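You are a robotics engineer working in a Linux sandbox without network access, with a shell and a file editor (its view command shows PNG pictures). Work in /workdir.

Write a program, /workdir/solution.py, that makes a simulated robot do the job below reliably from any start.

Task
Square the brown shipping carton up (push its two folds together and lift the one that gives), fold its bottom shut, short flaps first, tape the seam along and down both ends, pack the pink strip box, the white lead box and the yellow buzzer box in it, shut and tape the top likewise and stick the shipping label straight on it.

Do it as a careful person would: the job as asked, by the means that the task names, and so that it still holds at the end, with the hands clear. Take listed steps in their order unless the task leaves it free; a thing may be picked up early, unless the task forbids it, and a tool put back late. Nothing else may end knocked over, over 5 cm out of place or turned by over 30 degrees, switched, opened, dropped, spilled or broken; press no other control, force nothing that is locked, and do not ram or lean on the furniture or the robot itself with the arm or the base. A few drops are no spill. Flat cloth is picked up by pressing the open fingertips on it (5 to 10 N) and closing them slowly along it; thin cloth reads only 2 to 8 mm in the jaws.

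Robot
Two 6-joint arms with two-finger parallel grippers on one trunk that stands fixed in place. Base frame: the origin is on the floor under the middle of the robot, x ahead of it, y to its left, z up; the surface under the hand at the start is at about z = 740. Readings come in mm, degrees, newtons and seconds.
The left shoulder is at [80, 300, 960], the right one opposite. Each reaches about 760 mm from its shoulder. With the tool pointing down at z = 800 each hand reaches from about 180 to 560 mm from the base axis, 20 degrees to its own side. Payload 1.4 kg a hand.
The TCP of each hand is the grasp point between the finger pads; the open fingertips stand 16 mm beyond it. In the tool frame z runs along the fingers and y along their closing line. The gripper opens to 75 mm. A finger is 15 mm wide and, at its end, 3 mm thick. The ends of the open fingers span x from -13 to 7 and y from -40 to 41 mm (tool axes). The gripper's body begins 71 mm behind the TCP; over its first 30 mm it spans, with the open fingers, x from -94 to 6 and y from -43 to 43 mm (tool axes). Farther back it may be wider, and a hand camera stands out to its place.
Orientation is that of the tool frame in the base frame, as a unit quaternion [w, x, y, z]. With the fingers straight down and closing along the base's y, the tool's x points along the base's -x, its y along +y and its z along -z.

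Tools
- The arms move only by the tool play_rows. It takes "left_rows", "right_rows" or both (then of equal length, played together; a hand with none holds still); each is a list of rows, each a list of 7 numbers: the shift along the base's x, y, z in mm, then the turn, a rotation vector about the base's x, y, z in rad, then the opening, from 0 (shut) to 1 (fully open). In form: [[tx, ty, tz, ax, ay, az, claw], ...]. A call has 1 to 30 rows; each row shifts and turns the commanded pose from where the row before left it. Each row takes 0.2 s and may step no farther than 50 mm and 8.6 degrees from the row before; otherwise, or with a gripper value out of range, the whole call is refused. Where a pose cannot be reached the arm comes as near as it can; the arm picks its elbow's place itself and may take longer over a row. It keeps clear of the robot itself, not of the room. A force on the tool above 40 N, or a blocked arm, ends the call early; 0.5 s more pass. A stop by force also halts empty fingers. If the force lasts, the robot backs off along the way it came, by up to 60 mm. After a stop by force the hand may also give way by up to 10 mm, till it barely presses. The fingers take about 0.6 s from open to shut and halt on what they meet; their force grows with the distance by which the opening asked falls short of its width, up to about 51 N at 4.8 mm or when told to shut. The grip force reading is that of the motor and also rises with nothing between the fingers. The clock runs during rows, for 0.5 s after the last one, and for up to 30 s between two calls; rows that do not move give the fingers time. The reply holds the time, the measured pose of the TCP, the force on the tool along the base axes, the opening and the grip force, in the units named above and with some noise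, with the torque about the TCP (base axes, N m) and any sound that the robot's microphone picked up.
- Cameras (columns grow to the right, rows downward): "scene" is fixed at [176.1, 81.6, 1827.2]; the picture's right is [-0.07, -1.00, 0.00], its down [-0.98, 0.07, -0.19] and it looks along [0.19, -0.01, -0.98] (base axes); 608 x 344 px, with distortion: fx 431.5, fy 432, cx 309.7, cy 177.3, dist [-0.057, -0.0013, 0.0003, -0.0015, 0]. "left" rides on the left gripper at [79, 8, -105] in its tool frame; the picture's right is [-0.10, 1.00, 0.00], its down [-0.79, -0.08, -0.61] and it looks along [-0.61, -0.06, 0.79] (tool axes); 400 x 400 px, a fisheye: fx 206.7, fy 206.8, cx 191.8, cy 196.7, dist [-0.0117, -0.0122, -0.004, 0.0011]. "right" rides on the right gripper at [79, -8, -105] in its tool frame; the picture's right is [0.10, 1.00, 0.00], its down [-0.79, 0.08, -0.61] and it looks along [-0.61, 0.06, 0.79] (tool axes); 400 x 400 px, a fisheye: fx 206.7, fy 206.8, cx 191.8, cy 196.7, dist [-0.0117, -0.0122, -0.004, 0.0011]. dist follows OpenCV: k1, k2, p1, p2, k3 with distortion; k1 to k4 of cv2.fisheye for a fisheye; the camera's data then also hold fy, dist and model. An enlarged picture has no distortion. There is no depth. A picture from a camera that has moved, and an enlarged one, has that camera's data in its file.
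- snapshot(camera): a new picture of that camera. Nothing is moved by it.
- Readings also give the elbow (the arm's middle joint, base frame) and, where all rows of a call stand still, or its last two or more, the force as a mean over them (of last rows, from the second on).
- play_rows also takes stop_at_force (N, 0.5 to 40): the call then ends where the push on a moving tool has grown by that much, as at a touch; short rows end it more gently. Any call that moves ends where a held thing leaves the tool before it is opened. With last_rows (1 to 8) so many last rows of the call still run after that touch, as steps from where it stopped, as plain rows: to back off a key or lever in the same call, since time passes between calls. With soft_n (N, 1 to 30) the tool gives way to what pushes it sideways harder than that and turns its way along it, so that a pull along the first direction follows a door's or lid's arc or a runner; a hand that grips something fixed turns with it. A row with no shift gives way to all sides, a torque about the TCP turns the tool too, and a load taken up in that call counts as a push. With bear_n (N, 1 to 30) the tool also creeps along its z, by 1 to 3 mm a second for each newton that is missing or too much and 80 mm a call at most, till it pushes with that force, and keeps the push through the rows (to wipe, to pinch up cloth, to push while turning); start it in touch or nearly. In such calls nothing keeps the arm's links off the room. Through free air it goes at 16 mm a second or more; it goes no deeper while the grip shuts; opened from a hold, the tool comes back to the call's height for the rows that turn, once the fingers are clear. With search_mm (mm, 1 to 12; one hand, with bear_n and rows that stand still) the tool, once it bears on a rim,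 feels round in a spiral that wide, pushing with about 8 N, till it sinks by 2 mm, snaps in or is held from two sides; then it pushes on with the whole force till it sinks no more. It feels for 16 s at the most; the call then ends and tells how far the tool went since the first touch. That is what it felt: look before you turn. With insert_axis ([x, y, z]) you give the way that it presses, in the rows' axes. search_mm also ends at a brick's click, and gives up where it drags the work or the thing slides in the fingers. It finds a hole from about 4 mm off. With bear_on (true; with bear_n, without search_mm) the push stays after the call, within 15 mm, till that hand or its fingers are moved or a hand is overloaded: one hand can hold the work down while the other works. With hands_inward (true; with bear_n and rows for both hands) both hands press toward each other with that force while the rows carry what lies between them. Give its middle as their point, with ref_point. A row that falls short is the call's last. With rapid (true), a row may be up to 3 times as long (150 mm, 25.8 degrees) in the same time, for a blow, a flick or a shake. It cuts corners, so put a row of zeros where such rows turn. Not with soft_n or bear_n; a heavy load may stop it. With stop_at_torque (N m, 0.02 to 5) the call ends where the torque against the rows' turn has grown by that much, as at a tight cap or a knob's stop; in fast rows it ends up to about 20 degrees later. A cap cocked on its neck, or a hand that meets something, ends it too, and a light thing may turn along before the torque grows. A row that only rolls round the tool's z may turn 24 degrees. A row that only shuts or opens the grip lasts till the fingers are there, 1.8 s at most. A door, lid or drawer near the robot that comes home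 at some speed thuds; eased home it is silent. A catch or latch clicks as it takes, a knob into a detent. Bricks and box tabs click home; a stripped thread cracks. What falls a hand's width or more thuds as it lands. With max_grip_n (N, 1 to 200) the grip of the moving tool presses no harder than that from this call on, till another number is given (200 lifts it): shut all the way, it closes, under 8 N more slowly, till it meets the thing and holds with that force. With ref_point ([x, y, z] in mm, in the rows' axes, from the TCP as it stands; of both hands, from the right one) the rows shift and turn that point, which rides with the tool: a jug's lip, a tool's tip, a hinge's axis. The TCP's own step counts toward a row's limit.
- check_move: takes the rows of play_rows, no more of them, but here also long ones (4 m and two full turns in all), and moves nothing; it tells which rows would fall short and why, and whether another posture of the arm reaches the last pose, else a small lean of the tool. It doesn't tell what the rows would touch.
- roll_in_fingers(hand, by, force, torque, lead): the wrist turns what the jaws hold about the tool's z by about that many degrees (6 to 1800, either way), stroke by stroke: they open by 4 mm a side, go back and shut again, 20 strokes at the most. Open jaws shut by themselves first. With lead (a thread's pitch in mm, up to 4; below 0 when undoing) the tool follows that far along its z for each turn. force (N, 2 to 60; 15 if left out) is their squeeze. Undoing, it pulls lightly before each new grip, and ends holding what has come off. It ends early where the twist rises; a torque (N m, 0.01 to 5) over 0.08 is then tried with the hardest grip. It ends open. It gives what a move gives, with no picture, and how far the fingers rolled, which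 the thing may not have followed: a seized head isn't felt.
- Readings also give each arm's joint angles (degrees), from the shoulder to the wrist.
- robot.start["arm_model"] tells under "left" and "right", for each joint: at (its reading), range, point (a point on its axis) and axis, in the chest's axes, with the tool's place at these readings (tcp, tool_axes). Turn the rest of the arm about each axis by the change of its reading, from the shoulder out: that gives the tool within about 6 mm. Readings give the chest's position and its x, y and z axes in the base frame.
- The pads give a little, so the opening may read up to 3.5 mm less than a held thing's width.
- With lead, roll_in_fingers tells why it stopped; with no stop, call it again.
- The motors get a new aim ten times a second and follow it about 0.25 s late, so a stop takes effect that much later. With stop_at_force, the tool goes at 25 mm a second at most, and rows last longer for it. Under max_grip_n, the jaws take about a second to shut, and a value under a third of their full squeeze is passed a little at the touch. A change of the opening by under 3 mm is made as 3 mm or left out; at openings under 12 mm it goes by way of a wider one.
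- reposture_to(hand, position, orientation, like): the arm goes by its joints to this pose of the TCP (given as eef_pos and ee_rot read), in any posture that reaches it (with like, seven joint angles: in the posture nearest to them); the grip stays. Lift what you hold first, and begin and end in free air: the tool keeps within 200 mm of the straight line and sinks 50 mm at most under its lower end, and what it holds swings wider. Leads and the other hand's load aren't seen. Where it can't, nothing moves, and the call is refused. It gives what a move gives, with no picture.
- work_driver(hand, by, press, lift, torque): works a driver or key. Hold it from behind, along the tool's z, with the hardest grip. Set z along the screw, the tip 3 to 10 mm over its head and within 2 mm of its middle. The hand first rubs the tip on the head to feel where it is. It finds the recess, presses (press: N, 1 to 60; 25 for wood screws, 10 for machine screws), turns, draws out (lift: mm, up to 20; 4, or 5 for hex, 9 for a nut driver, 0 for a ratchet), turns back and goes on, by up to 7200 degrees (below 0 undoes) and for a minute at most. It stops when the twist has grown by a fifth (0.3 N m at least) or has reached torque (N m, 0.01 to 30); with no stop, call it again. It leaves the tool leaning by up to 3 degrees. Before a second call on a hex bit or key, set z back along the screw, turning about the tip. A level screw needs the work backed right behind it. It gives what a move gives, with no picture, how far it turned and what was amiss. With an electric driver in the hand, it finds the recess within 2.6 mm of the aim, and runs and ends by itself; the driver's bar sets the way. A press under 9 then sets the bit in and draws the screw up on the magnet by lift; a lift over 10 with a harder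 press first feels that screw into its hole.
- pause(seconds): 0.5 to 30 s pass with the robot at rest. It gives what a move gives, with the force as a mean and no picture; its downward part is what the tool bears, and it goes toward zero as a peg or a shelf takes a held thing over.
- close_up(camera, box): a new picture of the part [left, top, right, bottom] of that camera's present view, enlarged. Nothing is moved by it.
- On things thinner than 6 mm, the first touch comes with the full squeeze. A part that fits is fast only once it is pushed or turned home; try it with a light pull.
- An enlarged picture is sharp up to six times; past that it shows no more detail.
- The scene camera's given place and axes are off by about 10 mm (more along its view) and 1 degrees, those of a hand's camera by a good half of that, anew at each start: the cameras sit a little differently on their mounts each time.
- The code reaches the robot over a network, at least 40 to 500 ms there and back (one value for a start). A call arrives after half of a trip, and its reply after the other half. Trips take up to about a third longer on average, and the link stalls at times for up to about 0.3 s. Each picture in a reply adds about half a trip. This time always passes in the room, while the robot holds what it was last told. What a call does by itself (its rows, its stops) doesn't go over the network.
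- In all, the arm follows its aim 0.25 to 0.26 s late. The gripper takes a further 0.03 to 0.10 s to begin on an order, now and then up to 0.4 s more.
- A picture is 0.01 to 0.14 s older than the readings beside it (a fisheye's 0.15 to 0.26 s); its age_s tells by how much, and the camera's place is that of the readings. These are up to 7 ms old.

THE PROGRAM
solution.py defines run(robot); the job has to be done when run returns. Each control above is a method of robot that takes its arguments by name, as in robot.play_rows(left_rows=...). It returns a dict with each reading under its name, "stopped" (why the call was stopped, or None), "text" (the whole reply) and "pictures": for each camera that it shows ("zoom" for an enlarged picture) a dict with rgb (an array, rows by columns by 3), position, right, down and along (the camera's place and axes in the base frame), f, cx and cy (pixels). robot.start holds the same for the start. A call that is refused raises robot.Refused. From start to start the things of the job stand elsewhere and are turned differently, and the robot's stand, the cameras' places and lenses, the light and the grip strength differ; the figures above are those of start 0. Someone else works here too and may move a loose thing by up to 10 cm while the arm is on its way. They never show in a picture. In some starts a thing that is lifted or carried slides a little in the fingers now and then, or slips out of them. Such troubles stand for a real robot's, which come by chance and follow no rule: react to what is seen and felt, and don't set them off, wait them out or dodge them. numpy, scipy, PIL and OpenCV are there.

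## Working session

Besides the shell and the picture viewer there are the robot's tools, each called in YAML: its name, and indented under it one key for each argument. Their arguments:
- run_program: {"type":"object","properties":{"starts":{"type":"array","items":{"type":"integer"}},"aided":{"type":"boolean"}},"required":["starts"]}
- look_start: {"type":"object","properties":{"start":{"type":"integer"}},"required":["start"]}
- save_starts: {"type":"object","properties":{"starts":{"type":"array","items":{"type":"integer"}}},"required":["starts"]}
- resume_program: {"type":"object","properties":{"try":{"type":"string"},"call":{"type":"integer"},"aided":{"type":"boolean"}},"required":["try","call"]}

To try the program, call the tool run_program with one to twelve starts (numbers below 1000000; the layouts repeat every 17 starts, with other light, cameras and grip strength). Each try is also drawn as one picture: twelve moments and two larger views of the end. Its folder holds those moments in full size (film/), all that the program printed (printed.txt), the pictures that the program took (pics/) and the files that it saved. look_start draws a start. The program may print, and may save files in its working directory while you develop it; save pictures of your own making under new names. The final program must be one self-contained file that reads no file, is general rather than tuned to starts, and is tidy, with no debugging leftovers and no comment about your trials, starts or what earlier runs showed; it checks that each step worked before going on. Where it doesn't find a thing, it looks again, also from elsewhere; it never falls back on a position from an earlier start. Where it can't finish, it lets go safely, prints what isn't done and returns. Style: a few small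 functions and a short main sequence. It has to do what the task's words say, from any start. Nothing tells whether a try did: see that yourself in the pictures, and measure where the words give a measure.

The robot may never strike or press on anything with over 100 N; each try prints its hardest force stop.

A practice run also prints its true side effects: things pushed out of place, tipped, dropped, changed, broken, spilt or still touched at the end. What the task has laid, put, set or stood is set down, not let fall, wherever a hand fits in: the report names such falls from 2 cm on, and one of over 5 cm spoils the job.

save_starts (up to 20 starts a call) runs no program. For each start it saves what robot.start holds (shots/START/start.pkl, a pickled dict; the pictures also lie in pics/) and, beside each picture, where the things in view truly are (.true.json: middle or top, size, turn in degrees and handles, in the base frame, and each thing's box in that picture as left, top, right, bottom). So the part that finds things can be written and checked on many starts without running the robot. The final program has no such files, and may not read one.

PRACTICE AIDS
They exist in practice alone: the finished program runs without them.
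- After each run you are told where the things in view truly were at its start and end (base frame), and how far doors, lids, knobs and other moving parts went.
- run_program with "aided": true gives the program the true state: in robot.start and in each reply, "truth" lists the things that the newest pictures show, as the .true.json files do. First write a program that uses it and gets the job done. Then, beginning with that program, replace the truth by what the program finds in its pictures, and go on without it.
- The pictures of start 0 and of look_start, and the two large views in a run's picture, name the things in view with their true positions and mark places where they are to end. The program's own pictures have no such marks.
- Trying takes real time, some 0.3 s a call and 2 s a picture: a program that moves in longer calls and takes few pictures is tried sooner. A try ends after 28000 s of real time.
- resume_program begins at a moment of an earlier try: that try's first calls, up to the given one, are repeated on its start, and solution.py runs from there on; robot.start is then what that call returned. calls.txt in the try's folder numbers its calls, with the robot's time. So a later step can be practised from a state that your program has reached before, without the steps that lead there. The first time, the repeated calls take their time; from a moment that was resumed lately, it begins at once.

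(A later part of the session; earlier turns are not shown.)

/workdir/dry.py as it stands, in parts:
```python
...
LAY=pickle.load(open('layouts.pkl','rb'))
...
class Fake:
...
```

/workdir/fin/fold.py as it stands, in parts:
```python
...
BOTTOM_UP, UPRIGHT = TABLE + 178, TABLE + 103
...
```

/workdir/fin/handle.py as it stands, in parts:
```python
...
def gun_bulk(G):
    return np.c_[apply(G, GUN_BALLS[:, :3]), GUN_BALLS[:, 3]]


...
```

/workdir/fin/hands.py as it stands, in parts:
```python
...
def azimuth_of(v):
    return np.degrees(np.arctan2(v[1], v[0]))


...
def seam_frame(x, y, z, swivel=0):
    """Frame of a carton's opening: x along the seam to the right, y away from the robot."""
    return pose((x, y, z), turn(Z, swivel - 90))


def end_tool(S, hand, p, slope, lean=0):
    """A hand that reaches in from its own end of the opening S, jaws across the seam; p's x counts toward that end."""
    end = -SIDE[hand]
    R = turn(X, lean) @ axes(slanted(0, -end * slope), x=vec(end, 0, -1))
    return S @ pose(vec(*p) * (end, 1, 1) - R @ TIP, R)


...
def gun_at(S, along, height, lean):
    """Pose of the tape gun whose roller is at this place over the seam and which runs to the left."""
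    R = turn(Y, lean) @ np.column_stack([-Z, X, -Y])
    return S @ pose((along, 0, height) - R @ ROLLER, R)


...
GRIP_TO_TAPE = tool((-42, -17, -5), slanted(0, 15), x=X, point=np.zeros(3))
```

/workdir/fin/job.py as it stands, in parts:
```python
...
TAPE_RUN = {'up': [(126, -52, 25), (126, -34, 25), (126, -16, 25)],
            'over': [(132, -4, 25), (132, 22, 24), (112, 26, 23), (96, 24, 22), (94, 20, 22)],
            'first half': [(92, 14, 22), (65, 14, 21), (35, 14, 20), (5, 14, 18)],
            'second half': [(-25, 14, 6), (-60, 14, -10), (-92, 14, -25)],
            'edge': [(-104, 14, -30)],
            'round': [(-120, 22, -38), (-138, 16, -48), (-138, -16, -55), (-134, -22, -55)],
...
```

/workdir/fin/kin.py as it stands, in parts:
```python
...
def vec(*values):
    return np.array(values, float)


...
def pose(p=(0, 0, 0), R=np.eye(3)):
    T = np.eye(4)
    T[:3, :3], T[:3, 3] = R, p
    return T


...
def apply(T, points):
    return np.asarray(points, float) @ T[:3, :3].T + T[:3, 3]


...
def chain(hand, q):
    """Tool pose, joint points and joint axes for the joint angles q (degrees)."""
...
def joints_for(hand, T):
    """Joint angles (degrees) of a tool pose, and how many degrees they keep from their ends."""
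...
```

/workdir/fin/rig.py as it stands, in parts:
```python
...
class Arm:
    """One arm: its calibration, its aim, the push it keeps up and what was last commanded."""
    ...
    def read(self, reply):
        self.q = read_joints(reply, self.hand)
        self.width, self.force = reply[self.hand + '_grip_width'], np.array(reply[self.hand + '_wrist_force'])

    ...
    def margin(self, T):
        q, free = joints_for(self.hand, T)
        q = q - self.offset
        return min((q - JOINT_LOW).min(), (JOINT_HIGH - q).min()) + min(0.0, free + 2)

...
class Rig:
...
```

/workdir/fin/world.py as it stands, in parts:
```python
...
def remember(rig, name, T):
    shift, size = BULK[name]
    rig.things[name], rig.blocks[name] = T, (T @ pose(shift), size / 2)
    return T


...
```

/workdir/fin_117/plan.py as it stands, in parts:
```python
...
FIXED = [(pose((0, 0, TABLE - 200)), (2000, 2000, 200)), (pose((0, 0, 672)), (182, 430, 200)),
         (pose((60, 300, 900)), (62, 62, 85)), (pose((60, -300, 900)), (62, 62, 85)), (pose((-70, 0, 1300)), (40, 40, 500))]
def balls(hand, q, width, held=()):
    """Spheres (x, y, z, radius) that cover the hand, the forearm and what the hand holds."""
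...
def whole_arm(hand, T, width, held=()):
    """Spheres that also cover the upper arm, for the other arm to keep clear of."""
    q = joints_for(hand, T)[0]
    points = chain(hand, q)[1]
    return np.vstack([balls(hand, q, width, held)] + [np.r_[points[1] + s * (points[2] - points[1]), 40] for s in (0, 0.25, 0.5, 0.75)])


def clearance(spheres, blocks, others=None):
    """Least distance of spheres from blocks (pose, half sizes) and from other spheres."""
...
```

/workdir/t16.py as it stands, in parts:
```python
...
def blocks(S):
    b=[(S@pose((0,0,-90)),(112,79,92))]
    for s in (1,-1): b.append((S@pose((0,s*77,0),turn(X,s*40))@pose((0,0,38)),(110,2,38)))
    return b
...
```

```bash
cd /workdir; cat dry.py; cat dall.sh; cat fin/kin.py | head -140; cat L.py T.py sm.py lk.py
```

```text
import os,sys
os.environ['MODS']='kin cam plan rig mask cal see things carton hands track world handle fold job'
os.environ['OMP_NUM_THREADS']='1'
exec(open('/workdir/L.py').read())
import traceback
np.set_printoptions(precision=0,suppress=True,linewidth=200)
LAY=pickle.load(open('layouts.pkl','rb'))
OUT=[]
def log(*a): OUT.append(' '.join(str(x) for x in a))
def status(*a,**k): pass
def noted(*a): pass
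def gunlog(*a): pass
def boxlog(*a): pass
def labellog(*a): pass
class Fake:
    Refused=KeyError
    def __init__(s):
        s.T={h:chain(h,vec(*PARK)*(SIDE[h],1,1,1,SIDE[h],SIDE[h]))[0] for h in SIDE}; s.w=dict.fromkeys(SIDE,75.); s.t=0; s.n=0; s.start=s.rep(); s.rig=None
    def rep(s):
        r={'stopped':None,'text':'','time':s.t}
        for h,T in s.T.items():
            q=joints_for(h,T)[0]; e=SIDE[h]; x,y,z,w=Rotation.from_matrix(T[:3,:3]).as_quat()
            r.update({h+'_eef_pos':T[:3,3],h+'_ee_rot':[w,x,y,z],h+'_grip_width':s.w[h],h+'_wrist_force':[0,0,0],h+'_joint angles':[-e*q[0],q[1],0,q[2],q[3],90+e*q[4],-e*q[5]]})
        return r
    def play_rows(s,left_rows=None,right_rows=None,**o):
        s.n+=1
        for h,rows in (('left',left_rows),('right',right_rows)):
            for r in rows or []:
                s.T[h]=pose(s.T[h][:3,3]+r[:3],cv2.Rodrigues(np.array(r[3:6]))[0]@s.T[h][:3,:3]); s.w[h]=75*r[6]
            if rows and s.w[h]==0:
                f=sys._getframe(); st=[]
                while f: st.append(f); f=f.f_back
                names=[f.f_code.co_name for f in st]
                if h=='right' and ('tape_seam' in names or 'shift_gun' in names): s.w[h]=20
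                elif h=='left' and ('pack' in names or 'clear_site' in names): s.w[h]=53
                else: s.w[h]=3
        s.t+=0.7+0.2*len(left_rows or right_rows); return s.rep()
    def pause(s,seconds): s.t+=seconds; return s.rep()
Rig.settle=lambda *a,**k:None
def arrived(*a): return True
def span(rig): rig.robot.sp=getattr(rig.robot,'sp',400)-20; return rig.robot.sp
Arm.effort=lambda s,q,p: np.zeros(6)
Arm.strain=lambda s: np.zeros(6)
def locate(rig,name): return remember(rig,name,rig.things[name])
def glance(*a): return []
def track(views,guess,loose): return guess,1
def tracked(*a): pass
def keep(*a,**k): pass
DEV={'n':0}
def one(n):
    OUT.clear(); rig=Rig(Fake()); l=LAY[n]; tb=l['table']
    rig.edge=(tb[:3,3]-tb[:3,1]*tb[1,3])[0]; rig.wall=(tb[:3,3]+tb[:3,0]*(400-tb[0,3]))[1]
    rig.blocks={'wall':(pose((0,rig.wall+500,1000)),(2000,500,1000)),'leaflet':(l['foot']@pose((100,0,130)),vec(100,235,180))}
    for k in FINDERS: remember(rig,k,l[k])
    log('#### layout',n,'edge %.0f wall %.0f'%(rig.edge,rig.wall),'foot',l['foot'][:2,3])
    note_carton(rig,flat_carton(rig.things.pop('flat'))); del rig.blocks['flat']
    for k,(step,_) in enumerate(STEPS):
        if k==0: continue
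        t=time.process_time(); m=len(OUT)
        try: step(rig)
        except Failed as e: log('FAILED',e); k=-1
        except Exception: log(traceback.format_exc()[-700:]); k=-1
        if len(OUT)>m: OUT.insert(m,'= %s cpu %.0f t %.0f'%(step.__name__,time.process_time()-t,rig.robot.t))
        if k<0: break
    log('end t %.0f calls %d'%(rig.robot.t,rig.robot.n))
    o=[x for i,x in enumerate(OUT) if not(i and x[:12]==OUT[i-1][:12] and x[0] in 'UT')]
    print('\n'.join(o),flush=True)
if __name__=='__main__':
    for n in sys.argv[1:]: one(int(n))
cd /workdir; (python3 dry.py 0 1 2 3 4 5 6 7 8 > /tmp/a.txt &  python3 dry.py 9 10 11 12 13 14 15 16 > /tmp/b.txt; wait); cat /tmp/a.txt /tmp/b.txt | sed 's/np.float64//; s/array//' | grep -v "^    " | cut -c1-110 > /tmp/all.txt
bash dshow.sh
import copy
import itertools
import re
from collections import namedtuple
from contextlib import suppress
from functools import partial
import numpy as np
import cv2
from scipy.ndimage import gaussian_filter1d
from scipy.optimize import minimize
from scipy.sparse import coo_matrix
from scipy.sparse.csgraph import connected_components
from scipy.spatial.distance import cdist
from scipy.spatial.transform import Rotation

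X, Y, Z = np.eye(3)
SIDE = {'left': 1, 'right': -1}
DOWN = np.diag([-1.0, 1.0, -1.0])
JOINT_LOW = np.array([-140, -88, 16, -88, -88, -118.0])
JOINT_HIGH = np.array([140, 118, 175, 88, 88, 118.0])
WRIST_IN_TOOL = np.array([-44.0, 0.0, -166.3])
UPPER_ARM, FOREARM, FOREARM_BEND, WRIST_LINK = 264.0, 252.25, np.radians(13.77), 74.0


def vec(*values):
    return np.array(values, float)


def unit(v):
    return np.asarray(v, float) / np.linalg.norm(v)


def units(rows):
    return rows / np.maximum(np.linalg.norm(rows, axis=-1, keepdims=True), 1e-9)


def turn(axis, degrees):
    """Rotation matrix about an axis."""
    return cv2.Rodrigues(unit(axis) * np.radians(degrees))[0]


def rotvec(R):
    return Rotation.from_matrix(R).as_rotvec()


def pose(p=(0, 0, 0), R=np.eye(3)):
    T = np.eye(4)
    T[:3, :3], T[:3, 3] = R, p
    return T


def nudge(x):
    """Pose from a shift in mm and a rotation vector in degrees."""
    return pose(x[:3], cv2.Rodrigues(np.radians(x[3:6]))[0])


def inv(T):
    return pose(-T[:3, :3].T @ T[:3, 3], T[:3, :3].T)


def apply(T, points):
    return np.asarray(points, float) @ T[:3, :3].T + T[:3, 3]


def shifted(T, by):
    return pose(T[:3, 3] + by, T[:3, :3])


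def about(point, axis, degrees):
    """Motion that turns about a line through a point."""
    R = turn(axis, degrees)
    return pose(point - R @ point, R)


def axes(z, x=None, y=None):
    """Tool orientation from the finger direction z and roughly one more axis."""
    z = unit(z)
    y = unit(np.cross(z, x)) if y is None else unit(y - z * np.dot(y, z))
    return np.column_stack([np.cross(y, z), y, z])


def blend(A, B, s):
    R = cv2.Rodrigues(s * rotvec(B[:3, :3] @ A[:3, :3].T))[0] @ A[:3, :3]
    return pose(A[:3, 3] + s * (B[:3, 3] - A[:3, 3]), R)


def gap(A, B):
    """Distance in mm and angle in degrees between two poses."""
    return np.linalg.norm(A[:3, 3] - B[:3, 3]), np.degrees(np.linalg.norm(rotvec(B[:3, :3] @ A[:3, :3].T)))


def arm_base(hand):
    return vec(60, 300 * SIDE[hand], 960)


def chain(hand, q):
    """Tool pose, joint points and joint axes for the joint angles q (degrees)."""
    slew = turn(Z, q[0])
    out, across = slew @ X, slew @ Y
    lean = np.radians([q[1], q[1] + q[2], q[1] + q[2] + q[3]]) - [0, FOREARM_BEND, 0]
    points = [arm_base(hand), arm_base(hand) + 20 * out]
    for length, a in zip((UPPER_ARM, FOREARM, WRIST_LINK), lean):
        points.append(points[-1] + length * (np.sin(a) * out + np.cos(a) * Z))
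    pitched = slew @ turn(Y, q[1] + q[2] + q[3] - 180)
    R = pitched @ turn(X, q[4]) @ DOWN @ turn(Z, q[5])
    T = pose(points[-1] - R @ WRIST_IN_TOOL, R)
    return T, np.array(points + points[-1:]), np.array([Z, across, across, across, pitched @ X, R[:, 2]])


def joints_for(hand, T):
    """Joint angles (degrees) of a tool pose, and how many degrees they keep from their ends."""
    R = T[:3, :3]
    wrist = apply(T, WRIST_IN_TOOL) - arm_base(hand)
    slew = np.arctan2(wrist[1], wrist[0])
    out, across = vec(np.cos(slew), np.sin(slew), 0), vec(-np.sin(slew), np.cos(slew), 0)
    swing = np.arcsin(np.clip(R[:, 2] @ across, -1, 1))
    pitch = np.arctan2(R[:, 2] @ out, R[2, 2]) % (2 * np.pi)
    r, z = wrist @ out - 20 - WRIST_LINK * np.sin(pitch), wrist[2] - WRIST_LINK * np.cos(pitch)
    c = (r * r + z * z - UPPER_ARM ** 2 - FOREARM ** 2) / (2 * UPPER_ARM * FOREARM)
    bend = np.arccos(np.clip(c, -1, 1))
    shoulder = np.arctan2(r, z) - np.arctan2(FOREARM * np.sin(bend), UPPER_ARM + FOREARM * np.cos(bend))
    elbow = bend + FOREARM_BEND
    hinge = -np.cos(pitch) * out + np.sin(pitch) * Z
    roll = np.arctan2(hinge @ R[:, 1], -hinge @ R[:, 0])
    q = np.degrees([slew, shoulder, elbow, pitch - shoulder - elbow, swing, roll])
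    return q, min((q - JOINT_LOW).min(), (JOINT_HIGH - q).min()) - 100 * max(0.0, c - 1)


def read_pose(reply, hand):
    w, x, y, z = reply[hand + '_ee_rot']
    return pose(reply[hand + '_eef_pos'], Rotation.from_quat([x, y, z, w]).as_matrix())


def read_joints(reply, hand):
    a, s = reply[hand + '_joint angles'], SIDE[hand]
    return vec(-s * a[0], a[1], a[3], a[4], s * (a[5] - 90), -s * a[6])
import sys,pickle,glob,json,os,time,re,types
def log(*a): print(*a)
for _f in os.environ.get('MODS','kin cam plan rig mask cal see things carton hands').split():
    if os.path.exists('/workdir/fin/%s.py'%_f): exec(compile(re.sub(r'^from [a-z]+ import \*$','',open('/workdir/fin/%s.py'%_f).read(),flags=re.M),'/workdir/fin/%s.py'%_f,'exec'))
np.set_printoptions(precision=2,suppress=True,linewidth=200)
_l=open('/workdir/lib.py').read(); exec(_l[_l.index('def lastrun'):_l.index('HP=')]); exec(_l[_l.index('def load'):])
def layout(n):
    T={}
    for f in glob.glob('/workdir/shots/%d/pics/*.true.json'%(n%17)):
        for t in json.load(open(f))['things']: T[t['name']]=t
    return T
def things(V): return {t['name']:t for v in V for t in v.truth or []}
def fake_rig(V):
    r=Rig.__new__(Rig); r.arms={h:copy.copy(a) for h,a in V[0].arms.items()}; r.scene_shift=np.eye(4); r.blocks={}
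    r.robot=types.SimpleNamespace(start={'pictures':{'scene':{'position':next(v for v in V if v.camera=='scene').given[:3,3]}}}); return r
def calviews(d):
    V=load(d+'/cal.pkl'); Ts,P,errs,sh=pickle.load(open(d+'/fit.pkl','rb')); rig=fake_rig(V); rig.scene_shift=sh
    for v in V:
        for h,a in v.arms.items(): a.offset,a.mount=errs[h]
        rig.correct(v)
    G=pose(R=turn(Z,(errs['left'][0][0]+errs['right'][0][0])/2))
    return V,P,G
CAL=sorted(glob.glob('/workdir/runs/09[89]_*')+['/workdir/runs/097_start%d'%n for n in (1,5,8)],key=lambda d:int(d.split('start')[1]))
def look(run,n):
    s=pickle.load(open(glob.glob('/workdir/runs/%s*/looks/%03d_*'%(run,n))[0],'rb')); V=[]
    for d in s['views']:
        v=View.__new__(View); v.__dict__.update(d); v.arms={}
        for h,a in d['arms'].items(): v.arms[h]=Arm.__new__(Arm); v.arms[h].__dict__.update(a)
        V.append(v)
    s['views']=V; return s
import os
os.environ.setdefault('MODS','kin cam plan rig mask cal see things carton hands track'); os.environ['OMP_NUM_THREADS']='1'
exec(open('/workdir/L.py').read())
cv2.setNumThreads(1)
np.set_printoptions(precision=1,suppress=True,linewidth=200)
def case(f):
    s=pickle.load(open(f,'rb')); V=[]
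    for d in s['views']:
        v=View.__new__(View); v.__dict__.update(d); v.arms={}
        for h,a in d['arms'].items(): v.arms[h]=Arm.__new__(Arm); v.arms[h].__dict__.update(a)
        V.append(v)
    s['views']=V; s['guess']=Carton(s['guess'][0],**s['guess'][1]); s['legs']=s['true'] and s['true'][2]; s['true']=s['true'] and Carton(s['true'][0],**s['true'][1]); s['name']=f.split('/')[-3].replace('_start','s')+'#'+str(int(f.split('/')[-1][:3])); return s
def files(*pats): return [f for p in pats for f in sorted(glob.glob('/workdir/runs/%s*/looks/%s*_carton.pkl'%(p.split('#')[0].replace('s','_start'),'%03d'%int(p.split('#')[1]) if '#' in p else '')))]
def drawc(im,v,c,col,k):
    for q in c.corners():
        p=v.project(np.vstack([a+(b-a)*s for a,b in zip(q,np.roll(q,-1,0)) for s in np.linspace(0,1,8)]))
        for a,b in zip(p,p[1:]):
            if np.isfinite(a+b).all() and np.abs(a).max()<3000 and np.abs(b).max()<3000: cv2.line(im,tuple(int(x) for x in ((a+.5)*k-.5)*16),tuple(int(x) for x in ((b+.5)*k-.5)*16),col,1,cv2.LINE_AA,4)
def sheet(rows,W=1400,name='m'):
    lines=[[]]
    for r in rows:
        if sum(x.shape[1] for x in lines[-1])+r.shape[1]>W and lines[-1]: lines.append([])
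        lines[-1].append(r)
    lines=[np.hstack(l) for l in lines]; W=max(l.shape[1] for l in lines)
    cv2.imwrite('/workdir/pics/%s.png'%name,np.vstack([np.pad(l,((0,0),(0,W-l.shape[1]),(0,0))) for l in lines])[...,::-1])
def panel(s,cs=(),H=300,mask=False,cams='slr'):
    ims=[]
    for v in s['views']:
        if v.camera[0] not in cams: continue
        k=H/v.rgb.shape[0]; im=v.rgb
        if mask: colours(v); im=(im*(0.5+0.5*v.free[...,None])).astype(np.uint8)
        im=cv2.resize(im,None,fx=k,fy=k,interpolation=cv2.INTER_AREA if k<1 else cv2.INTER_CUBIC)
        for c,col in zip(cs,((0,255,255),(255,0,255),(255,255,0))): drawc(im,v,c,col,k)
        ims.append(im)
    im=np.ascontiguousarray(np.hstack(ims)); cv2.putText(im,s['name'],(4,18),0,0.5,(255,255,0),1); return im
import sys,glob,pickle,cv2,numpy as np
rows=[]
for r in sys.argv[2:]:
    fs=sorted(glob.glob('runs/%s*/looks/*_seam.pkl'%r)); f=fs[int(sys.argv[1])]
    s=pickle.load(open(f,'rb')); H=300
    ims=[cv2.resize(v['rgb'],None,fx=H/v['rgb'].shape[0],fy=H/v['rgb'].shape[0],interpolation=cv2.INTER_AREA) for v in s['views']]
    im=np.ascontiguousarray(np.hstack(ims)); cv2.putText(im,r+' '+f[-12:-9],(4,18),0,0.6,(255,255,0),2); rows.append(im)
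W=max(l.shape[1] for l in rows)
cv2.imwrite('pics/m.png',np.vstack([np.pad(l,((0,0),(0,W-l.shape[1]),(0,0))) for l in rows])[...,::-1])
# lk.py run n1 n2 ... [cams] : montage of kept looks
import sys,glob,pickle,cv2,numpy as np
d=glob.glob('/workdir/runs/%s*'%sys.argv[1])[0]; cams=[a for a in sys.argv[2:] if a.isalpha()]; cams=cams[0] if cams else 'slr'; H=int(__import__('os').environ.get('H',300))
rows=[]
for a in sys.argv[2:]:
    if a.isalpha(): continue
    s=pickle.load(open(glob.glob(d+'/looks/%03d_*'%int(a))[0],'rb'))
    ims=[cv2.resize(v['rgb'],None,fx=H/v['rgb'].shape[0],fy=H/v['rgb'].shape[0],interpolation=cv2.INTER_AREA if H<v['rgb'].shape[0] else cv2.INTER_CUBIC) for v in s['views'] if v['camera'][0] in cams]
    if ims: im=np.ascontiguousarray(np.hstack(ims)); cv2.putText(im,a,(4,18),0,0.6,(255,255,0),2); rows.append(im)
W=1300; lines=[[]]
for r in rows:
    if sum(x.shape[1] for x in lines[-1])+r.shape[1]>W and lines[-1]: lines.append([])
    lines[-1].append(r)
lines=[np.hstack(l) for l in lines]; W=max(l.shape[1] for l in lines)
cv2.imwrite('/workdir/pics/m.png',np.vstack([np.pad(l,((0,0),(0,W-l.shape[1]),(0,0))) for l in lines])[...,::-1])
```

```bash
cd /workdir; cat fin/see.py fin/cam.py fin/mask.py; ls runs | tail -30
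```

```text
from mask import *

HUES = {'green': (-52, -33), 'card': (19, -35), 'grey': (-2, -8), 'pink': (36, -2), 'yellow': (14, -105), 'red': (90, -17), 'tape': (42, -75)}
CUBE_RIM = np.array([p for p in itertools.product((-1, -0.33, 0.33, 1), repeat=3) if (np.abs(p) == 1).sum() > 1])


def colours(view):
    """For each known colour, how likely each pixel shows it; the table's green sets the white balance."""
    if not hasattr(view, 'colours'):
        logs = 100 * np.log(cv2.GaussianBlur(view.rgb.astype(np.float32), (0, 0), 0.6) + 2)
        hue = logs[..., ::2] - logs[..., 1:2]
        green = hue[np.linalg.norm(hue - HUES['green'], axis=2) < 25]
        if len(green) > 2000:
            hue -= (np.median(green, 0) - HUES['green']).clip(-12, 12)
        like = np.array([np.exp(-((hue - np.float32(h)) ** 2).sum(2).clip(0, 9000) / 250) for h in HUES.values()])
        view.colours, view.free = dict(zip(HUES, like / like.sum(0))), open_part(view).astype(np.float32)
        view.colours['white'] = view.colours['grey'] * ((logs[..., 1] - (np.median(logs[..., 1][view.free > 0]) + 15)) / 20).clip(0, 1)
    return view.colours


def evidence(view, weights):
    """A picture that speaks for (above 0) or against a thing, from weights of colours."""
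    return sum(w * colours(view)[name] for name, w in weights.items()) * view.free


def scale_at(view, points):
    """Pixels to a millimetre at these places."""
    return view.f[0] / np.linalg.norm(points - view.T[:3, 3], axis=-1)


def trust(view, points):
    return 0.25 if view.camera == 'scene' else np.minimum(1.0, scale_at(view, points) / 0.8) ** 3


def overhead(views, weights, grid):
    """The mean evidence of the views on a level grid; 0 where none of them sees it."""
    total, share = 0, 0.01
    for view in views:
        weight = trust(view, grid) * units(view.T[:3, 3] - grid)[..., 2].clip(0) ** 2
        total = total + weight * resample(view, evidence(view, weights), grid)
        share = share + weight * resample(view, view.free, grid)
    return (total / share).astype(np.float32)


def best_place(grid, layers, yaws):
    """The pose on a grid where patterns (functions of the thing's x and y) fit their pictures best, and the score."""
    step, best = np.linalg.norm(grid[0, 1] - grid[0, 0]), (-np.inf, None)
    for yaw in yaws:
        score = 0
        for picture, pattern, reach in layers:
            spots = lattice(np.eye(4), [step * np.ceil(reach / step)] * 2, step) @ turn(Z, yaw)
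            score = score + cv2.filter2D(picture, -1, pattern(spots[..., 0], spots[..., 1]).astype(np.float32), borderType=cv2.BORDER_CONSTANT)
        peak = np.unravel_index(score.argmax(), score.shape)
        best = max(best, (score[peak], pose(grid[peak], turn(Z, yaw))), key=lambda b: b[0])
    return best[1], best[0]


def oblong(size, rim=0.0, at=(0, 0)):
    """Pattern that takes the mean within an oblong, less the mean of a rim round it."""
    def pattern(x, y):
        out = np.maximum(np.abs(x - at[0]) - size[0] / 2, np.abs(y - at[1]) - size[1] / 2)
        inside, around = out < 0, (out >= 0) & (out < rim)
        return inside / inside.sum() - around / max(1, around.sum())
    return pattern


def block(size, at=(0, 0, 0)):
    """Points along the edges of a block."""
    return CUBE_RIM * size / 2 + at


def tiles(size, counts):
    """A block cut into smaller ones, whose edges stay nearly straight in a fisheye."""
    return np.array([(CUBE / 2 + np.r_[k] + 0.5) * size / counts - size / 2 for k in np.ndindex(*counts)])


def silhouette(view, parts):
    """The window of the picture that holds these convex parts, and their mask in it."""
    px = view.project(parts)
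    seen = np.isfinite(px).all(-1)
    if seen.sum() < 3:
        return np.s_[:0, :0], np.zeros((0, 0), np.uint8)
    size = view.rgb.shape[1::-1]
    low, high = px[seen].min(0).clip(0, size).astype(int), (px[seen].max(0) + 2).clip(0, size).astype(int)
    mask = np.zeros((high - low)[::-1], np.uint8)
    for part, ok in zip(px, seen) if mask.size else ():
        if ok.sum() > 2:
            cv2.fillConvexPoly(mask, cv2.convexHull(((part[ok] - low).clip(-2000, 2000) * 16).astype(np.int32)), 1, shift=4)
    return np.s_[low[1]:high[1], low[0]:high[0]], mask


def outline_score(views, weights, near):
    """A function that tells how much evidence (in square mm) the silhouette of convex parts covers."""
    proofs = [(view, evidence(view, weights) * np.float32(trust(view, near) / scale_at(view, near) ** 2)) for view in views]

    def score(parts):
        shapes = [silhouette(view, parts) for view, _ in proofs]
        return sum(float((proof[window] * mask).sum()) for (_, proof), (window, mask) in zip(proofs, shapes))
    return score


def climb(score, steps, rounds=2):
    """The changes, from zero, at which a score is greatest."""
    x = np.zeros(len(steps))
    for k in range(rounds):
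        simplex = np.vstack([x, x + np.eye(len(x)) * (-0.4) ** k])
        x = minimize(lambda x: -score(x * steps), x, method='Nelder-Mead', options={'initial_simplex': simplex, 'xatol': 0.03, 'fatol': np.inf, 'maxfev': 60 * len(x)}).x
    return x * steps


def slid(T, x):
    """A pose shifted by x[0], x[1] and turned by x[2] on the table."""
    return pose(T[:3, 3] + (x[0], x[1], 0), turn(Z, x[2]) @ T[:3, :3])


def best_views(views, point, count=6):
    def worth(view):
        colours(view)
        return trust(view, point) * resample(view, view.free, lattice(pose(point), (50, 50), 25)).mean() ** 2 * unit(view.T[:3, 3] - point)[2]
    return [view for view in sorted(views, key=worth, reverse=True)[:count] if worth(view) > 0]


def fit_outline(views, T, parts, weights):
    """Slide a thing of convex parts on the table till its silhouette fits the pictures."""
    score = outline_score(best_views(views, T[:3, 3]), weights, T[:3, 3])
    return slid(T, climb(lambda x: score(apply(slid(T, x), parts)), vec(10, 10, 6)))
from kin import *


class View:
    """A picture with its lens and its pose T (camera to base frame)."""

    def __init__(self, picture):
        self.rgb = np.ascontiguousarray(picture['rgb'])
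        u, _, vt = np.linalg.svd(np.column_stack([picture[k] for k in ('right', 'down', 'along')]))
        self.T = pose(picture['position'], u @ vt)
        self.f = vec(picture['f'], picture.get('fy', picture['f']))
        self.c = vec(picture['cx'], picture['cy'])
        self.model, self.dist = picture.get('model'), np.asarray(picture.get('dist', []), float)

    def project(self, points, T=None):
        """Pixels of points in the base frame; nan where the lens cannot see them."""
        p = apply(inv(self.T if T is None else T), points)
        side = np.maximum(np.hypot(p[..., 0], p[..., 1]), 1e-9)
        angle, k = np.arctan2(side, p[..., 2]), self.dist
        if self.model == 'fisheye':
            a = angle ** 2
            r = angle * (1 + a * (k[0] + a * (k[1] + a * (k[2] + a * k[3]))))
            xy = p[..., :2] * np.where(angle < 1.25, r / side, np.nan)[..., None]
        else:
            xy = p[..., :2] / np.where(angle < 1.05, p[..., 2], np.nan)[..., None]
            if len(k):
                x, y = xy[..., 0], xy[..., 1]
                a = x * x + y * y
                g = 1 + a * (k[0] + a * (k[1] + a * k[4]))
                xy = np.stack([x * g + 2 * k[2] * x * y + k[3] * (a + 2 * x * x),
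                               y * g + 2 * k[3] * x * y + k[2] * (a + 2 * y * y)], -1)
        return xy * self.f + self.c

    def rays(self, pixels):
        """Unit directions in the base frame through these pixels."""
        px = np.asarray(pixels, float).reshape(-1, 1, 2)
        K = np.array([[self.f[0], 0, self.c[0]], [0, self.f[1], self.c[1]], [0, 0, 1]])
        undo = cv2.fisheye.undistortPoints if self.model == 'fisheye' else cv2.undistortPoints
        xy = undo(px, K, self.dist if len(self.dist) else np.zeros(5)).reshape(-1, 2)
        d = np.column_stack([xy, np.ones(len(xy))]) @ self.T[:3, :3].T
        return d / np.linalg.norm(d, axis=1, keepdims=True)

    def on_level(self, pixels, z):
        """Where the rays through these pixels meet the height z."""
        d = self.rays(pixels)
        return self.T[:3, 3] + d * ((z - self.T[2, 3]) / d[:, 2])[:, None]
from rig import *

FINGER_HULL = np.array([(7, 0, 16), (-13, 0, 16), (7, 4, 16), (-13, 4, 16), (7, 34, -58), (7, 0, -62), (-80, 0, -62), (-80, 34, -58)])
CUBE = np.array([(x, y, z) for x in (-1, 1) for y in (-1, 1) for z in (-1, 1)], float)


def arm_hulls(arm):
    """Corner points of convex pieces that cover an arm."""
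    T = arm.at()
    points = chain(arm.hand, joints_for(arm.hand, T)[0])[1]
    hand = [(FINGER_HULL + (0, arm.width / 2, 0)) * (1, s, 1) for s in (1, -1)]
    hand += [CUBE * (51, 66, 25) + (-43, 0, -85), CUBE * (36, 36, 48) + (-44, 0, -155)]
    stalk = [CUBE * (50, 9, 9) + (30, 0, -120), CUBE * 16 + (79, 8 * SIDE[arm.hand], -105)]
    links = [np.vstack([a + 30 * CUBE, b + 30 * CUBE]) for a, b in zip(points[1:4], points[2:5])]
    return [apply(T, p) for p in hand], [apply(T, p) for p in stalk] + links


def paint(view, mask, corners, value=1):
    """Fill the picture of a convex body."""
    px = view.project(np.vstack([a + (corners - a) * s for a in corners for s in (0, 0.25, 0.5)]))
    px = px[np.isfinite(px).all(1)].clip(-3000, 3000)
    if len(px) > 2:
        cv2.fillConvexPoly(mask, cv2.convexHull(px.round().astype(np.int32)), value)
    return mask


def open_part(view):
    """The part of a picture that the robot's own arms leave free."""
    mask = np.zeros(view.rgb.shape[:2], np.uint8)
    for hand, arm in view.arms.items():
        near, far = arm_hulls(arm)
        for corners in near + ([] if hand == view.camera else far):
            paint(view, mask, corners)
    if view.model == 'fisheye':
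        rows, columns = np.indices(mask.shape)
        mask[(np.hypot(columns - view.c[0], rows - view.c[1]) > view.f[0]) | (rows > 330)] = 1
    return 1 - cv2.dilate(mask, np.ones((5, 5), np.uint8))


def resample(view, image, points, outside=0):
    """The values of a picture-sized array at a grid of points in space."""
    px = np.nan_to_num(view.project(points), nan=-9).clip(-9, 9999).astype(np.float32)
    return cv2.remap(image, px[..., 0], px[..., 1], cv2.INTER_LINEAR, borderValue=outside)


def lattice(F, half, step):
    """A grid of points in the x-y plane of the frame F; columns follow x and rows y."""
    xs, ys = (np.arange(-h, h + step / 2, step) for h in half)
    return F[:3, 3] + xs[None, :, None] * F[:3, 0] + ys[:, None, None] * F[:3, 1]
110_start1
111_start1
112_start1
113_start1
114_start0
114_start3
114_start8
114_start9
115_start0
117_start0
117_start13
117_start5
117_start9
118_start9
119_start17
119_start18
119_start19
119_start20
119_start21
119_start23
119_start24
119_start25
119_start26
119_start30
119_start32
119_start33
120_start17
120_start26
121_start33
122_start17
```

```bash
cd /workdir; cat > s1.py <<'E'
exec(open('/workdir/dry.py').read().split("if __name__")[0])
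def mk(n):
    rig=Rig(Fake()); l=LAY[n]; tb=l['table']
    rig.edge=(tb[:3,3]-tb[:3,1]*tb[1,3])[0]; rig.wall=(tb[:3,3]+tb[:3,0]*(400-tb[0,3]))[1]
    rig.blocks={'wall':(pose((0,rig.wall+500,1000)),(2000,500,1000)),'leaflet':(l['foot']@pose((100,0,130)),vec(100,235,180))}
    for k in ('gun','label'): remember(rig,k,l[k])
    return rig
if __name__=='__main__':
  for n in range(17):
    r=mk(n); l=LAY[n]; print(n,'edge %.0f'%r.edge,'foot',l['foot'][:2,3],'%.0f'%azimuth_of(l['foot'][:3,0]),'gun',l['gun'][:2,3],'%.0f'%azimuth_of(l['gun'][:3,0]),'label',l['label'][:2,3],'%.0f'%azimuth_of(l['label'][:3,0]))
E
python3 s1.py; grep -h "^site" runs/119_start*/log.txt | head -0; for s in 17 18 19 20 21 23 24 25 26 30 32 33; do echo "$s: $(grep -A3 '== [49] tape' runs/119_start$s/log.txt | grep '^site' | tr '\n' ' ')"; done
```

```text
0 edge 209 foot [610. 146.] 10 gun [ 542. -391.] -10 label [ 613. -229.] -11
1 edge 279 foot [745. -14.] -6 gun [ 537. -466.] 0 label [ 536. -283.] 5
2 edge 311 foot [779. -44.] -4 gun [ 615. -549.] 22 label [ 652. -299.] -25
3 edge 315 foot [768. 100.] 4 gun [ 552. -467.] 10 label [ 712. -279.] -5
4 edge 229 foot [673. -47.] 6 gun [ 542. -467.] 6 label [ 500. -328.] -9
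5 edge 225 foot [ 625. -112.] -5 gun [ 538. -605.] 12 label [ 565. -440.] -5
6 edge 277 foot [724. -22.] -0 gun [ 494. -476.] 10 label [ 605. -350.] 0
7 edge 169 foot [633.  -8.] -1 gun [ 381. -492.] 3 label [ 524. -335.] 5
8 edge 269 foot [637. -54.] 1 gun [ 483. -482.] 0 label [ 688. -386.] 8
9 edge 135 foot [480.  33.] 6 gun [ 331. -492.] 25 label [ 544. -361.] -6
10 edge 272 foot [658.  55.] -3 gun [ 464. -455.] 13 label [ 695. -282.] -4
11 edge 173 foot [612. -23.] -0 gun [ 394. -476.] 10 label [ 505. -350.] 0
12 edge 224 foot [699.  52.] -1 gun [ 478. -503.] -2 label [ 605. -335.] 7
13 edge 129 foot [572. -17.] -0 gun [ 323. -478.] 3 label [ 543. -408.] 24
14 edge 178 foot [627. -68.] -3 gun [ 479. -562.] 4 label [ 594. -382.] -25
15 edge 133 foot [588.   3.] 2 gun [ 344. -436.] -2 label [ 460. -293.] 0
16 edge 132 foot [570. -87.] -0 gun [ 344. -576.] 10 label [ 455. -450.] 0
17: site (-10, 0, 0) worth 10 
18: 
19: site (10, 0, 8) worth 10 
20: site (20, 0, 8) worth 10 site (20, 0, 0) worth 10 
21: site (-10, 0, 0) worth 10 site (0, 0, 8) worth 10 
23: 
24: site (-10, 0, 0) worth 10 site (0, 20, 8) worth 10 
25: site (-10, 0, 0) worth 10 site (0, 0, 0) worth 10 
26: site (-40, 0, 0) worth 9 site (-30, 20, 0) worth 1 
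30: site (-10, 0, 0) worth 10 site (0, 0, 0) worth 10 
32: site (-10, 0, 0) worth 10 site (0, 20, 8) worth 10 
33: site (-10, 0, 0) worth 10 site (0, 0, 0) worth 10 
```

```bash
cd /workdir; cat > s2.py <<'E'
exec(open('/workdir/s1.py').read().split("if __name__")[0])
ARM=Arm.__new__(Arm); ARM.offset=np.zeros(6)
def marg(h,T): ARM.hand=h; return ARM.margin(T)
def sd(a,b): return (np.linalg.norm(a[:,None,:3]-b[:,:3],axis=2)-a[:,3:]-b[:,3]).min()
END=[TAPE_RUN['second half'][-1]]+TAPE_RUN['edge']+TAPE_RUN['round']+TAPE_RUN['down'][1:]+TAPE_RUN['cut']+TAPE_RUN['away']
def terms(rig,S,leftpose):
    R=[gun_at(S,*s)@GRIP_TO_TAPE for s in END]; st=gun_at(S,150,-52,25)@GRIP_TO_TAPE
    t={}
    t['jr']=min(marg('right',T) for T in R+[st,gun_at(S,132,22,24)@GRIP_TO_TAPE])
    L=leftpose(S,(40,50,0)); t['jl']=min(marg('left',T) for T in (L,leftpose(S,(10,100,25)),end_tool(S,'left',(80,0,3),34)))
    c=apply(S,[(x,y,0) for x in(-112,112) for y in(-77,77)]); t['edge']=c[:,0].min()-rig.edge
    Q=[joints_for('right',T)[0] for T in R]
    P=np.array([chain('right',q)[1][3] for q in Q]); t['wx']=P[:,0].min(); t['wy']=P[P[:,0].argmin(),1]
    B=[balls('right',q,22) for q in Q]; t['body']=min(clearance(b,FIXED[1:4]) for b in B)
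    la=whole_arm('left',L,0); n=len(la)
    hb=np.vstack([b[:12] for b in B]); t['fore']=sd(hb,la[n-10:n-4]); t['upper']=sd(hb,la[n-4:]); t['hand']=sd(np.vstack(B),la[:n-10])
    G=np.vstack([gun_bulk(gun_at(S,*s)) for s in END]); t['gunL']=sd(G,la); t['gunB']=clearance(G,FIXED[1:4])
    t['leaf']=clearance(np.vstack([gun_bulk(gun_at(S,150,-52,25)),balls('right',joints_for('right',st)[0],22),la[:n-4],np.c_[c,np.zeros(4)]]),[rig.blocks['leaflet'],rig.blocks['label'],rig.blocks['wall']])
    return t
def sh(t): return ' '.join('%s %4.0f'%kv for kv in t.items())
if __name__=='__main__':
  for n,xs in ((3,(420,440,460)),(9,(350,370)),(0,(380,400))):
    rig=mk(n)
    for z in (BOTTOM_UP,UPRIGHT):
      for x in xs:
        for y in (-100,-60):
          for sw in (29,45,61):
            print(n,z,x,y,sw,sh(terms(rig,seam_frame(x,y,z,sw),side_tool)))
E
python3 s2.py
```

```text
Traceback (most recent call last):
  File "/workdir/s2.py", line 1, in <module>
    exec(open('/workdir/s1.py').read().split("if __name__")[0])
    ~~~~^^^^^^^^^^^^^^^^^^^^^^^^^^^^^^^^^^^^^^^^^^^^^^^^^^^^^^^
  File "<string>", line 1
    exec(open('/workdir/dry.py').read().split("
                                              ^
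SyntaxError: unterminated string literal (detected at line 1)
```

```bash
cd /workdir; sed -i '1s/.*/exec(open("\/workdir\/dry.py").read().split("\\nif __na"+"me__")[0])/' s1.py; sed -i '1s/.*/exec(open("\/workdir\/s1.py").read().split("\\nif __na"+"me__")[0])/' s2.py; python3 s2.py
```

```text
3 918.0 420 -100 29 jr   25 jl -120 edge  -17 wx  118 wy   58 body   83 fore  -38 upper  -25 hand   98 gunL  -41 gunB  122 leaf  105
3 918.0 420 -100 45 jr   26 jl  -26 edge  -29 wx   74 wy  -34 body   79 fore   43 upper   46 hand  135 gunL   31 gunB   91 leaf   76
3 918.0 420 -100 61 jr   -9 jl   39 edge  -30 wx   55 wy -134 body   79 fore  121 upper  135 hand  146 gunL   59 gunB   70 leaf   65
3 918.0 420 -60 29 jr   24 jl -120 edge  -17 wx  119 wy   98 body   62 fore  -36 upper  -46 hand  105 gunL  -47 gunB  122 leaf  108
3 918.0 420 -60 45 jr   31 jl  -21 edge  -29 wx   75 wy    6 body   77 fore   32 upper   20 hand  140 gunL   11 gunB   86 leaf   78
3 918.0 420 -60 61 jr    8 jl   37 edge  -30 wx   55 wy  -94 body   79 fore  107 upper  111 hand  146 gunL   59 gunB   70 leaf   70
3 918.0 440 -100 29 jr   28 jl -139 edge    3 wx  135 wy   58 body   92 fore  -38 upper  -36 hand   86 gunL  -57 gunB  140 leaf   93
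3 918.0 440 -100 45 jr   27 jl  -42 edge   -9 wx   90 wy  -34 body   82 fore   35 upper   49 hand  127 gunL   24 gunB  106 leaf   69
3 918.0 440 -100 61 jr  -22 jl   35 edge  -10 wx   69 wy -134 body   80 fore  116 upper  131 hand  146 gunL   59 gunB   83 leaf   63
3 918.0 440 -60 29 jr   27 jl -139 edge    3 wx  136 wy   98 body   66 fore  -40 upper  -36 hand   95 gunL  -57 gunB  140 leaf   95
3 918.0 440 -60 45 jr   31 jl  -37 edge   -9 wx   91 wy    6 body   81 fore   22 upper   21 hand  131 gunL    5 gunB   99 leaf   70
3 918.0 440 -60 61 jr  -15 jl   37 edge  -10 wx   70 wy  -94 body   80 fore  102 upper  107 hand  146 gunL   59 gunB   83 leaf   68
3 918.0 460 -100 29 jr   30 jl -158 edge   23 wx  152 wy   58 body  103 fore  -38 upper  -35 hand   76 gunL  -49 gunB  157 leaf   82
3 918.0 460 -100 45 jr   27 jl  -58 edge   11 wx  106 wy  -33 body   89 fore   29 upper   54 hand  119 gunL   20 gunB  123 leaf   64
3 918.0 460 -100 61 jr  -36 jl   20 edge   10 wx   83 wy -134 body   82 fore  111 upper  122 hand  146 gunL   59 gunB   98 leaf   61
3 918.0 460 -60 29 jr   29 jl -158 edge   23 wx  153 wy   98 body   74 fore  -42 upper  -41 hand   84 gunL  -43 gunB  157 leaf   84
3 918.0 460 -60 45 jr   31 jl  -54 edge   11 wx  107 wy    7 body   88 fore   12 upper   25 hand  122 gunL   -1 gunB  113 leaf   65
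3 918.0 460 -60 61 jr  -29 jl   30 edge   10 wx   85 wy  -94 body   85 fore   94 upper  102 hand  146 gunL   59 gunB   98 leaf   68
3 843.0 420 -100 29 jr   25 jl  -90 edge  -17 wx  118 wy   58 body   20 fore  -27 upper  -26 hand   98 gunL  -49 gunB   95 leaf   61
3 843.0 420 -100 45 jr   26 jl  -10 edge  -29 wx   74 wy  -34 body    5 fore   45 upper   52 hand  141 gunL   27 gunB   48 leaf   17
3 843.0 420 -100 61 jr   13 jl   39 edge  -30 wx   55 wy -134 body    4 fore  124 upper  147 hand  146 gunL   59 gunB   27 leaf   -7
3 843.0 420 -60 29 jr   24 jl  -91 edge  -17 wx  119 wy   98 body   20 fore  -41 upper  -44 hand  104 gunL  -42 gunB   95 leaf   64
3 843.0 420 -60 45 jr   31 jl   -5 edge  -29 wx   75 wy    6 body    5 fore   33 upper   30 hand  146 gunL   -3 gunB   48 leaf   19
3 843.0 420 -60 61 jr   20 jl   37 edge  -30 wx   55 wy  -94 body    4 fore  115 upper  126 hand  146 gunL   59 gunB   27 leaf    4
3 843.0 440 -100 29 jr   28 jl -110 edge    3 wx  135 wy   58 body   37 fore  -26 upper  -40 hand   87 gunL  -42 gunB  115 leaf   43
3 843.0 440 -100 45 jr   27 jl  -26 edge   -9 wx   90 wy  -34 body   14 fore   38 upper   53 hand  131 gunL   17 gunB   64 leaf    2
3 843.0 440 -100 61 jr   13 jl   39 edge  -10 wx   69 wy -134 body    8 fore  119 upper  140 hand  146 gunL   59 gunB   34 leaf  -12
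3 843.0 440 -60 29 jr   27 jl -110 edge    3 wx  136 wy   98 body   37 fore  -43 upper  -46 hand   93 gunL  -45 gunB  115 leaf   46
3 843.0 440 -60 45 jr   31 jl  -21 edge   -9 wx   91 wy    6 body   14 fore   24 upper   29 hand  136 gunL    2 gunB   64 leaf    4
3 843.0 440 -60 61 jr   19 jl   37 edge  -10 wx   70 wy  -94 body    8 fore  110 upper  121 hand  146 gunL   59 gunB   34 leaf   -0
3 843.0 460 -100 29 jr   30 jl -130 edge   23 wx  152 wy   58 body   54 fore  -32 upper  -53 hand   73 gunL  -52 gunB  132 leaf   26
3 843.0 460 -100 45 jr   27 jl  -43 edge   11 wx  106 wy  -33 body   21 fore   34 upper   50 hand  121 gunL   11 gunB   80 leaf   -8
3 843.0 460 -100 61 jr  -11 jl   34 edge   10 wx   83 wy -134 body   15 fore  115 upper  133 hand  146 gunL   59 gunB   46 leaf  -12
3 843.0 460 -60 29 jr   29 jl -130 edge   23 wx  153 wy   98 body   49 fore  -40 upper  -40 hand   83 gunL  -38 gunB  132 leaf   29
3 843.0 460 -60 45 jr   31 jl  -37 edge   11 wx  107 wy    7 body   21 fore   15 upper   25 hand  125 gunL  -10 gunB   80 leaf   -7
3 843.0 460 -60 61 jr   -4 jl   36 edge   10 wx   85 wy  -94 body   15 fore  103 upper  113 hand  146 gunL   59 gunB   46 leaf    1
9 918.0 350 -100 29 jr   17 jl  -57 edge   93 wx   59 wy   61 body   50 fore    2 upper  -14 hand  130 gunL  -26 gunB   63 leaf   65
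9 918.0 350 -100 45 jr   23 jl   27 edge   81 wx   19 wy  -31 body   79 fore   73 upper   70 hand  146 gunL   48 gunB   27 leaf   60
9 918.0 350 -100 61 jr   18 jl   41 edge   80 wx    5 wy -129 body   79 fore  131 upper  156 hand  146 gunL   59 gunB    1 leaf   -2
9 918.0 350 -60 29 jr   17 jl  -59 edge   93 wx   59 wy  101 body   26 fore   -2 upper  -36 hand  137 gunL  -37 gunB   63 leaf   67
9 918.0 350 -60 45 jr   24 jl   23 edge   81 wx   18 wy    9 body   75 fore   62 upper   48 hand  146 gunL   22 gunB   27 leaf   36
9 918.0 350 -60 61 jr   21 jl   38 edge   80 wx    2 wy  -91 body   79 fore  122 upper  132 hand  146 gunL   59 gunB    1 leaf  -11
9 918.0 370 -100 29 jr   19 jl  -74 edge  113 wx   76 wy   59 body   55 fore  -11 upper  -14 hand  122 gunL  -35 gunB   83 leaf   62
9 918.0 370 -100 45 jr   25 jl   20 edge  101 wx   35 wy  -32 body   79 fore   62 upper   64 hand  146 gunL   43 gunB   47 leaf   49
9 918.0 370 -100 61 jr   18 jl   40 edge  100 wx   20 wy -131 body   79 fore  129 upper  149 hand  146 gunL   59 gunB   21 leaf  -15
9 918.0 370 -60 29 jr   19 jl  -76 edge  113 wx   77 wy  100 body   32 fore  -13 upper  -35 hand  127 gunL  -40 gunB   83 leaf   65
9 918.0 370 -60 45 jr   27 jl   17 edge  101 wx   34 wy    8 body   75 fore   49 upper   40 hand  146 gunL   15 gunB   47 leaf   22
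9 918.0 370 -60 61 jr   21 jl   38 edge  100 wx   18 wy  -92 body   79 fore  118 upper  126 hand  146 gunL   59 gunB   21 leaf  -28
9 843.0 350 -100 29 jr   17 jl  -26 edge   93 wx   59 wy   61 body    4 fore    7 upper   -6 hand  137 gunL  -37 gunB   27 leaf   -8
9 843.0 350 -100 45 jr   23 jl   34 edge   81 wx   19 wy  -31 body    4 fore   91 upper   88 hand  146 gunL   48 gunB  -10 leaf   -6
9 843.0 350 -100 61 jr   11 jl   41 edge   80 wx    5 wy -129 body    4 fore  133 upper  167 hand  146 gunL   59 gunB  -32 leaf  -31
9 843.0 350 -60 29 jr   17 jl  -28 edge   93 wx   59 wy  101 body  -11 fore   -1 upper  -31 hand  146 gunL  -54 gunB   27 leaf   -3
9 843.0 350 -60 45 jr   24 jl   34 edge   81 wx   18 wy    9 body    4 fore   85 upper   62 hand  146 gunL   22 gunB  -10 leaf    2
9 843.0 350 -60 61 jr   19 jl   38 edge   80 wx    2 wy  -91 body    4 fore  126 upper  140 hand  146 gunL   59 gunB  -32 leaf  -50
9 843.0 370 -100 29 jr   19 jl  -44 edge  113 wx   76 wy   59 body    4 fore   -7 upper  -19 hand  125 gunL  -38 gunB   46 leaf  -12
9 843.0 370 -100 45 jr   25 jl   34 edge  101 wx   35 wy  -32 body    4 fore   81 upper   79 hand  146 gunL   38 gunB    8 leaf   -5
9 843.0 370 -100 61 jr   11 jl   40 edge  100 wx   20 wy -131 body    4 fore  130 upper  162 hand  146 gunL   59 gunB  -19 leaf  -31
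9 843.0 370 -60 29 jr   19 jl  -46 edge  113 wx   77 wy  100 body    2 fore   -5 upper  -34 hand  134 gunL  -42 gunB   46 leaf   -8
9 843.0 370 -60 45 jr   27 jl   32 edge  101 wx   34 wy    8 body    4 fore   75 upper   54 hand  146 gunL   16 gunB    8 leaf   -9
9 843.0 370 -60 61 jr   19 jl   38 edge  100 wx   18 wy  -92 body    4 fore  124 upper  137 hand  146 gunL   59 gunB  -19 leaf  -67
0 918.0 380 -100 29 jr   20 jl  -83 edge   49 wx   85 wy   59 body   59 fore  -17 upper  -13 hand  117 gunL  -36 gunB   91 leaf   77
0 918.0 380 -100 45 jr   25 jl   15 edge   37 wx   43 wy  -33 body   79 fore   58 upper   58 hand  146 gunL   41 gunB   57 leaf   58
0 918.0 380 -100 61 jr   18 jl   40 edge   36 wx   27 wy -132 body   79 fore  128 upper  146 hand  146 gunL   59 gunB   31 leaf   44
0 918.0 380 -60 29 jr   20 jl  -85 edge   49 wx   85 wy   99 body   38 fore  -18 upper  -39 hand  123 gunL  -47 gunB   91 leaf   71
0 918.0 380 -60 45 jr   28 jl   13 edge   37 wx   42 wy    7 body   75 fore   43 upper   37 hand  146 gunL   12 gunB   57 leaf   63
0 918.0 380 -60 61 jr   21 jl   38 edge   36 wx   25 wy  -93 body   79 fore  116 upper  122 hand  146 gunL   59 gunB   31 leaf   50
0 918.0 400 -100 29 jr   23 jl -101 edge   69 wx  101 wy   58 body   70 fore  -31 upper  -18 hand  108 gunL  -33 gunB  106 leaf   65
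0 918.0 400 -100 45 jr   26 jl  -11 edge   57 wx   59 wy  -33 body   79 fore   52 upper   47 hand  143 gunL   35 gunB   76 leaf   43
0 918.0 400 -100 61 jr   18 jl   39 edge   56 wx   41 wy -134 body   79 fore  124 upper  140 hand  146 gunL   59 gunB   51 leaf   32
0 918.0 400 -60 29 jr   22 jl -102 edge   69 wx  102 wy   98 body   52 fore  -34 upper  -33 hand  113 gunL  -47 gunB  106 leaf   65
0 918.0 400 -60 45 jr   30 jl   -6 edge   57 wx   59 wy    7 body   75 fore   37 upper   27 hand  146 gunL   12 gunB   76 leaf   48
0 918.0 400 -60 61 jr   22 jl   37 edge   56 wx   40 wy  -94 body   79 fore  112 upper  116 hand  146 gunL   59 gunB   51 leaf   39
0 843.0 380 -100 29 jr   20 jl  -53 edge   49 wx   85 wy   59 body    4 fore  -15 upper  -24 hand  120 gunL  -45 gunB   56 leaf   18
0 843.0 380 -100 45 jr   25 jl   33 edge   37 wx   43 wy  -33 body    4 fore   76 upper   73 hand  146 gunL   34 gunB   17 leaf  -12
0 843.0 380 -100 61 jr   12 jl   40 edge   36 wx   27 wy -132 body    4 fore  129 upper  159 hand  146 gunL   59 gunB  -10 leaf  -12
0 843.0 380 -60 29 jr   20 jl  -54 edge   49 wx   85 wy   99 body    4 fore  -12 upper  -37 hand  127 gunL  -38 gunB   56 leaf    6
0 843.0 380 -60 45 jr   28 jl   29 edge   37 wx   42 wy    7 body    4 fore   70 upper   51 hand  146 gunL   10 gunB   17 leaf  -12
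0 843.0 380 -60 61 jr   19 jl   38 edge   36 wx   25 wy  -93 body    4 fore  123 upper  135 hand  146 gunL   59 gunB  -10 leaf  -12
0 843.0 400 -100 29 jr   23 jl  -72 edge   69 wx  101 wy   58 body    7 fore  -26 upper  -27 hand  109 gunL  -54 gunB   75 leaf    8
0 843.0 400 -100 45 jr   26 jl   20 edge   57 wx   59 wy  -33 body    4 fore   59 upper   61 hand  146 gunL   28 gunB   36 leaf  -12
0 843.0 400 -100 61 jr   12 jl   39 edge   56 wx   41 wy -134 body    4 fore  127 upper  153 hand  146 gunL   59 gunB    8 leaf  -26
0 843.0 400 -60 29 jr   22 jl  -73 edge   69 wx  102 wy   98 body    7 fore  -25 upper  -54 hand  116 gunL  -49 gunB   75 leaf   -6
0 843.0 400 -60 45 jr   30 jl   21 edge   57 wx   59 wy    7 body    4 fore   55 upper   46 hand  146 gunL    1 gunB   36 leaf  -12
0 843.0 400 -60 61 jr   20 jl   37 edge   56 wx   40 wy  -94 body    4 fore  119 upper  132 hand  146 gunL   59 gunB    8 leaf  -19
```

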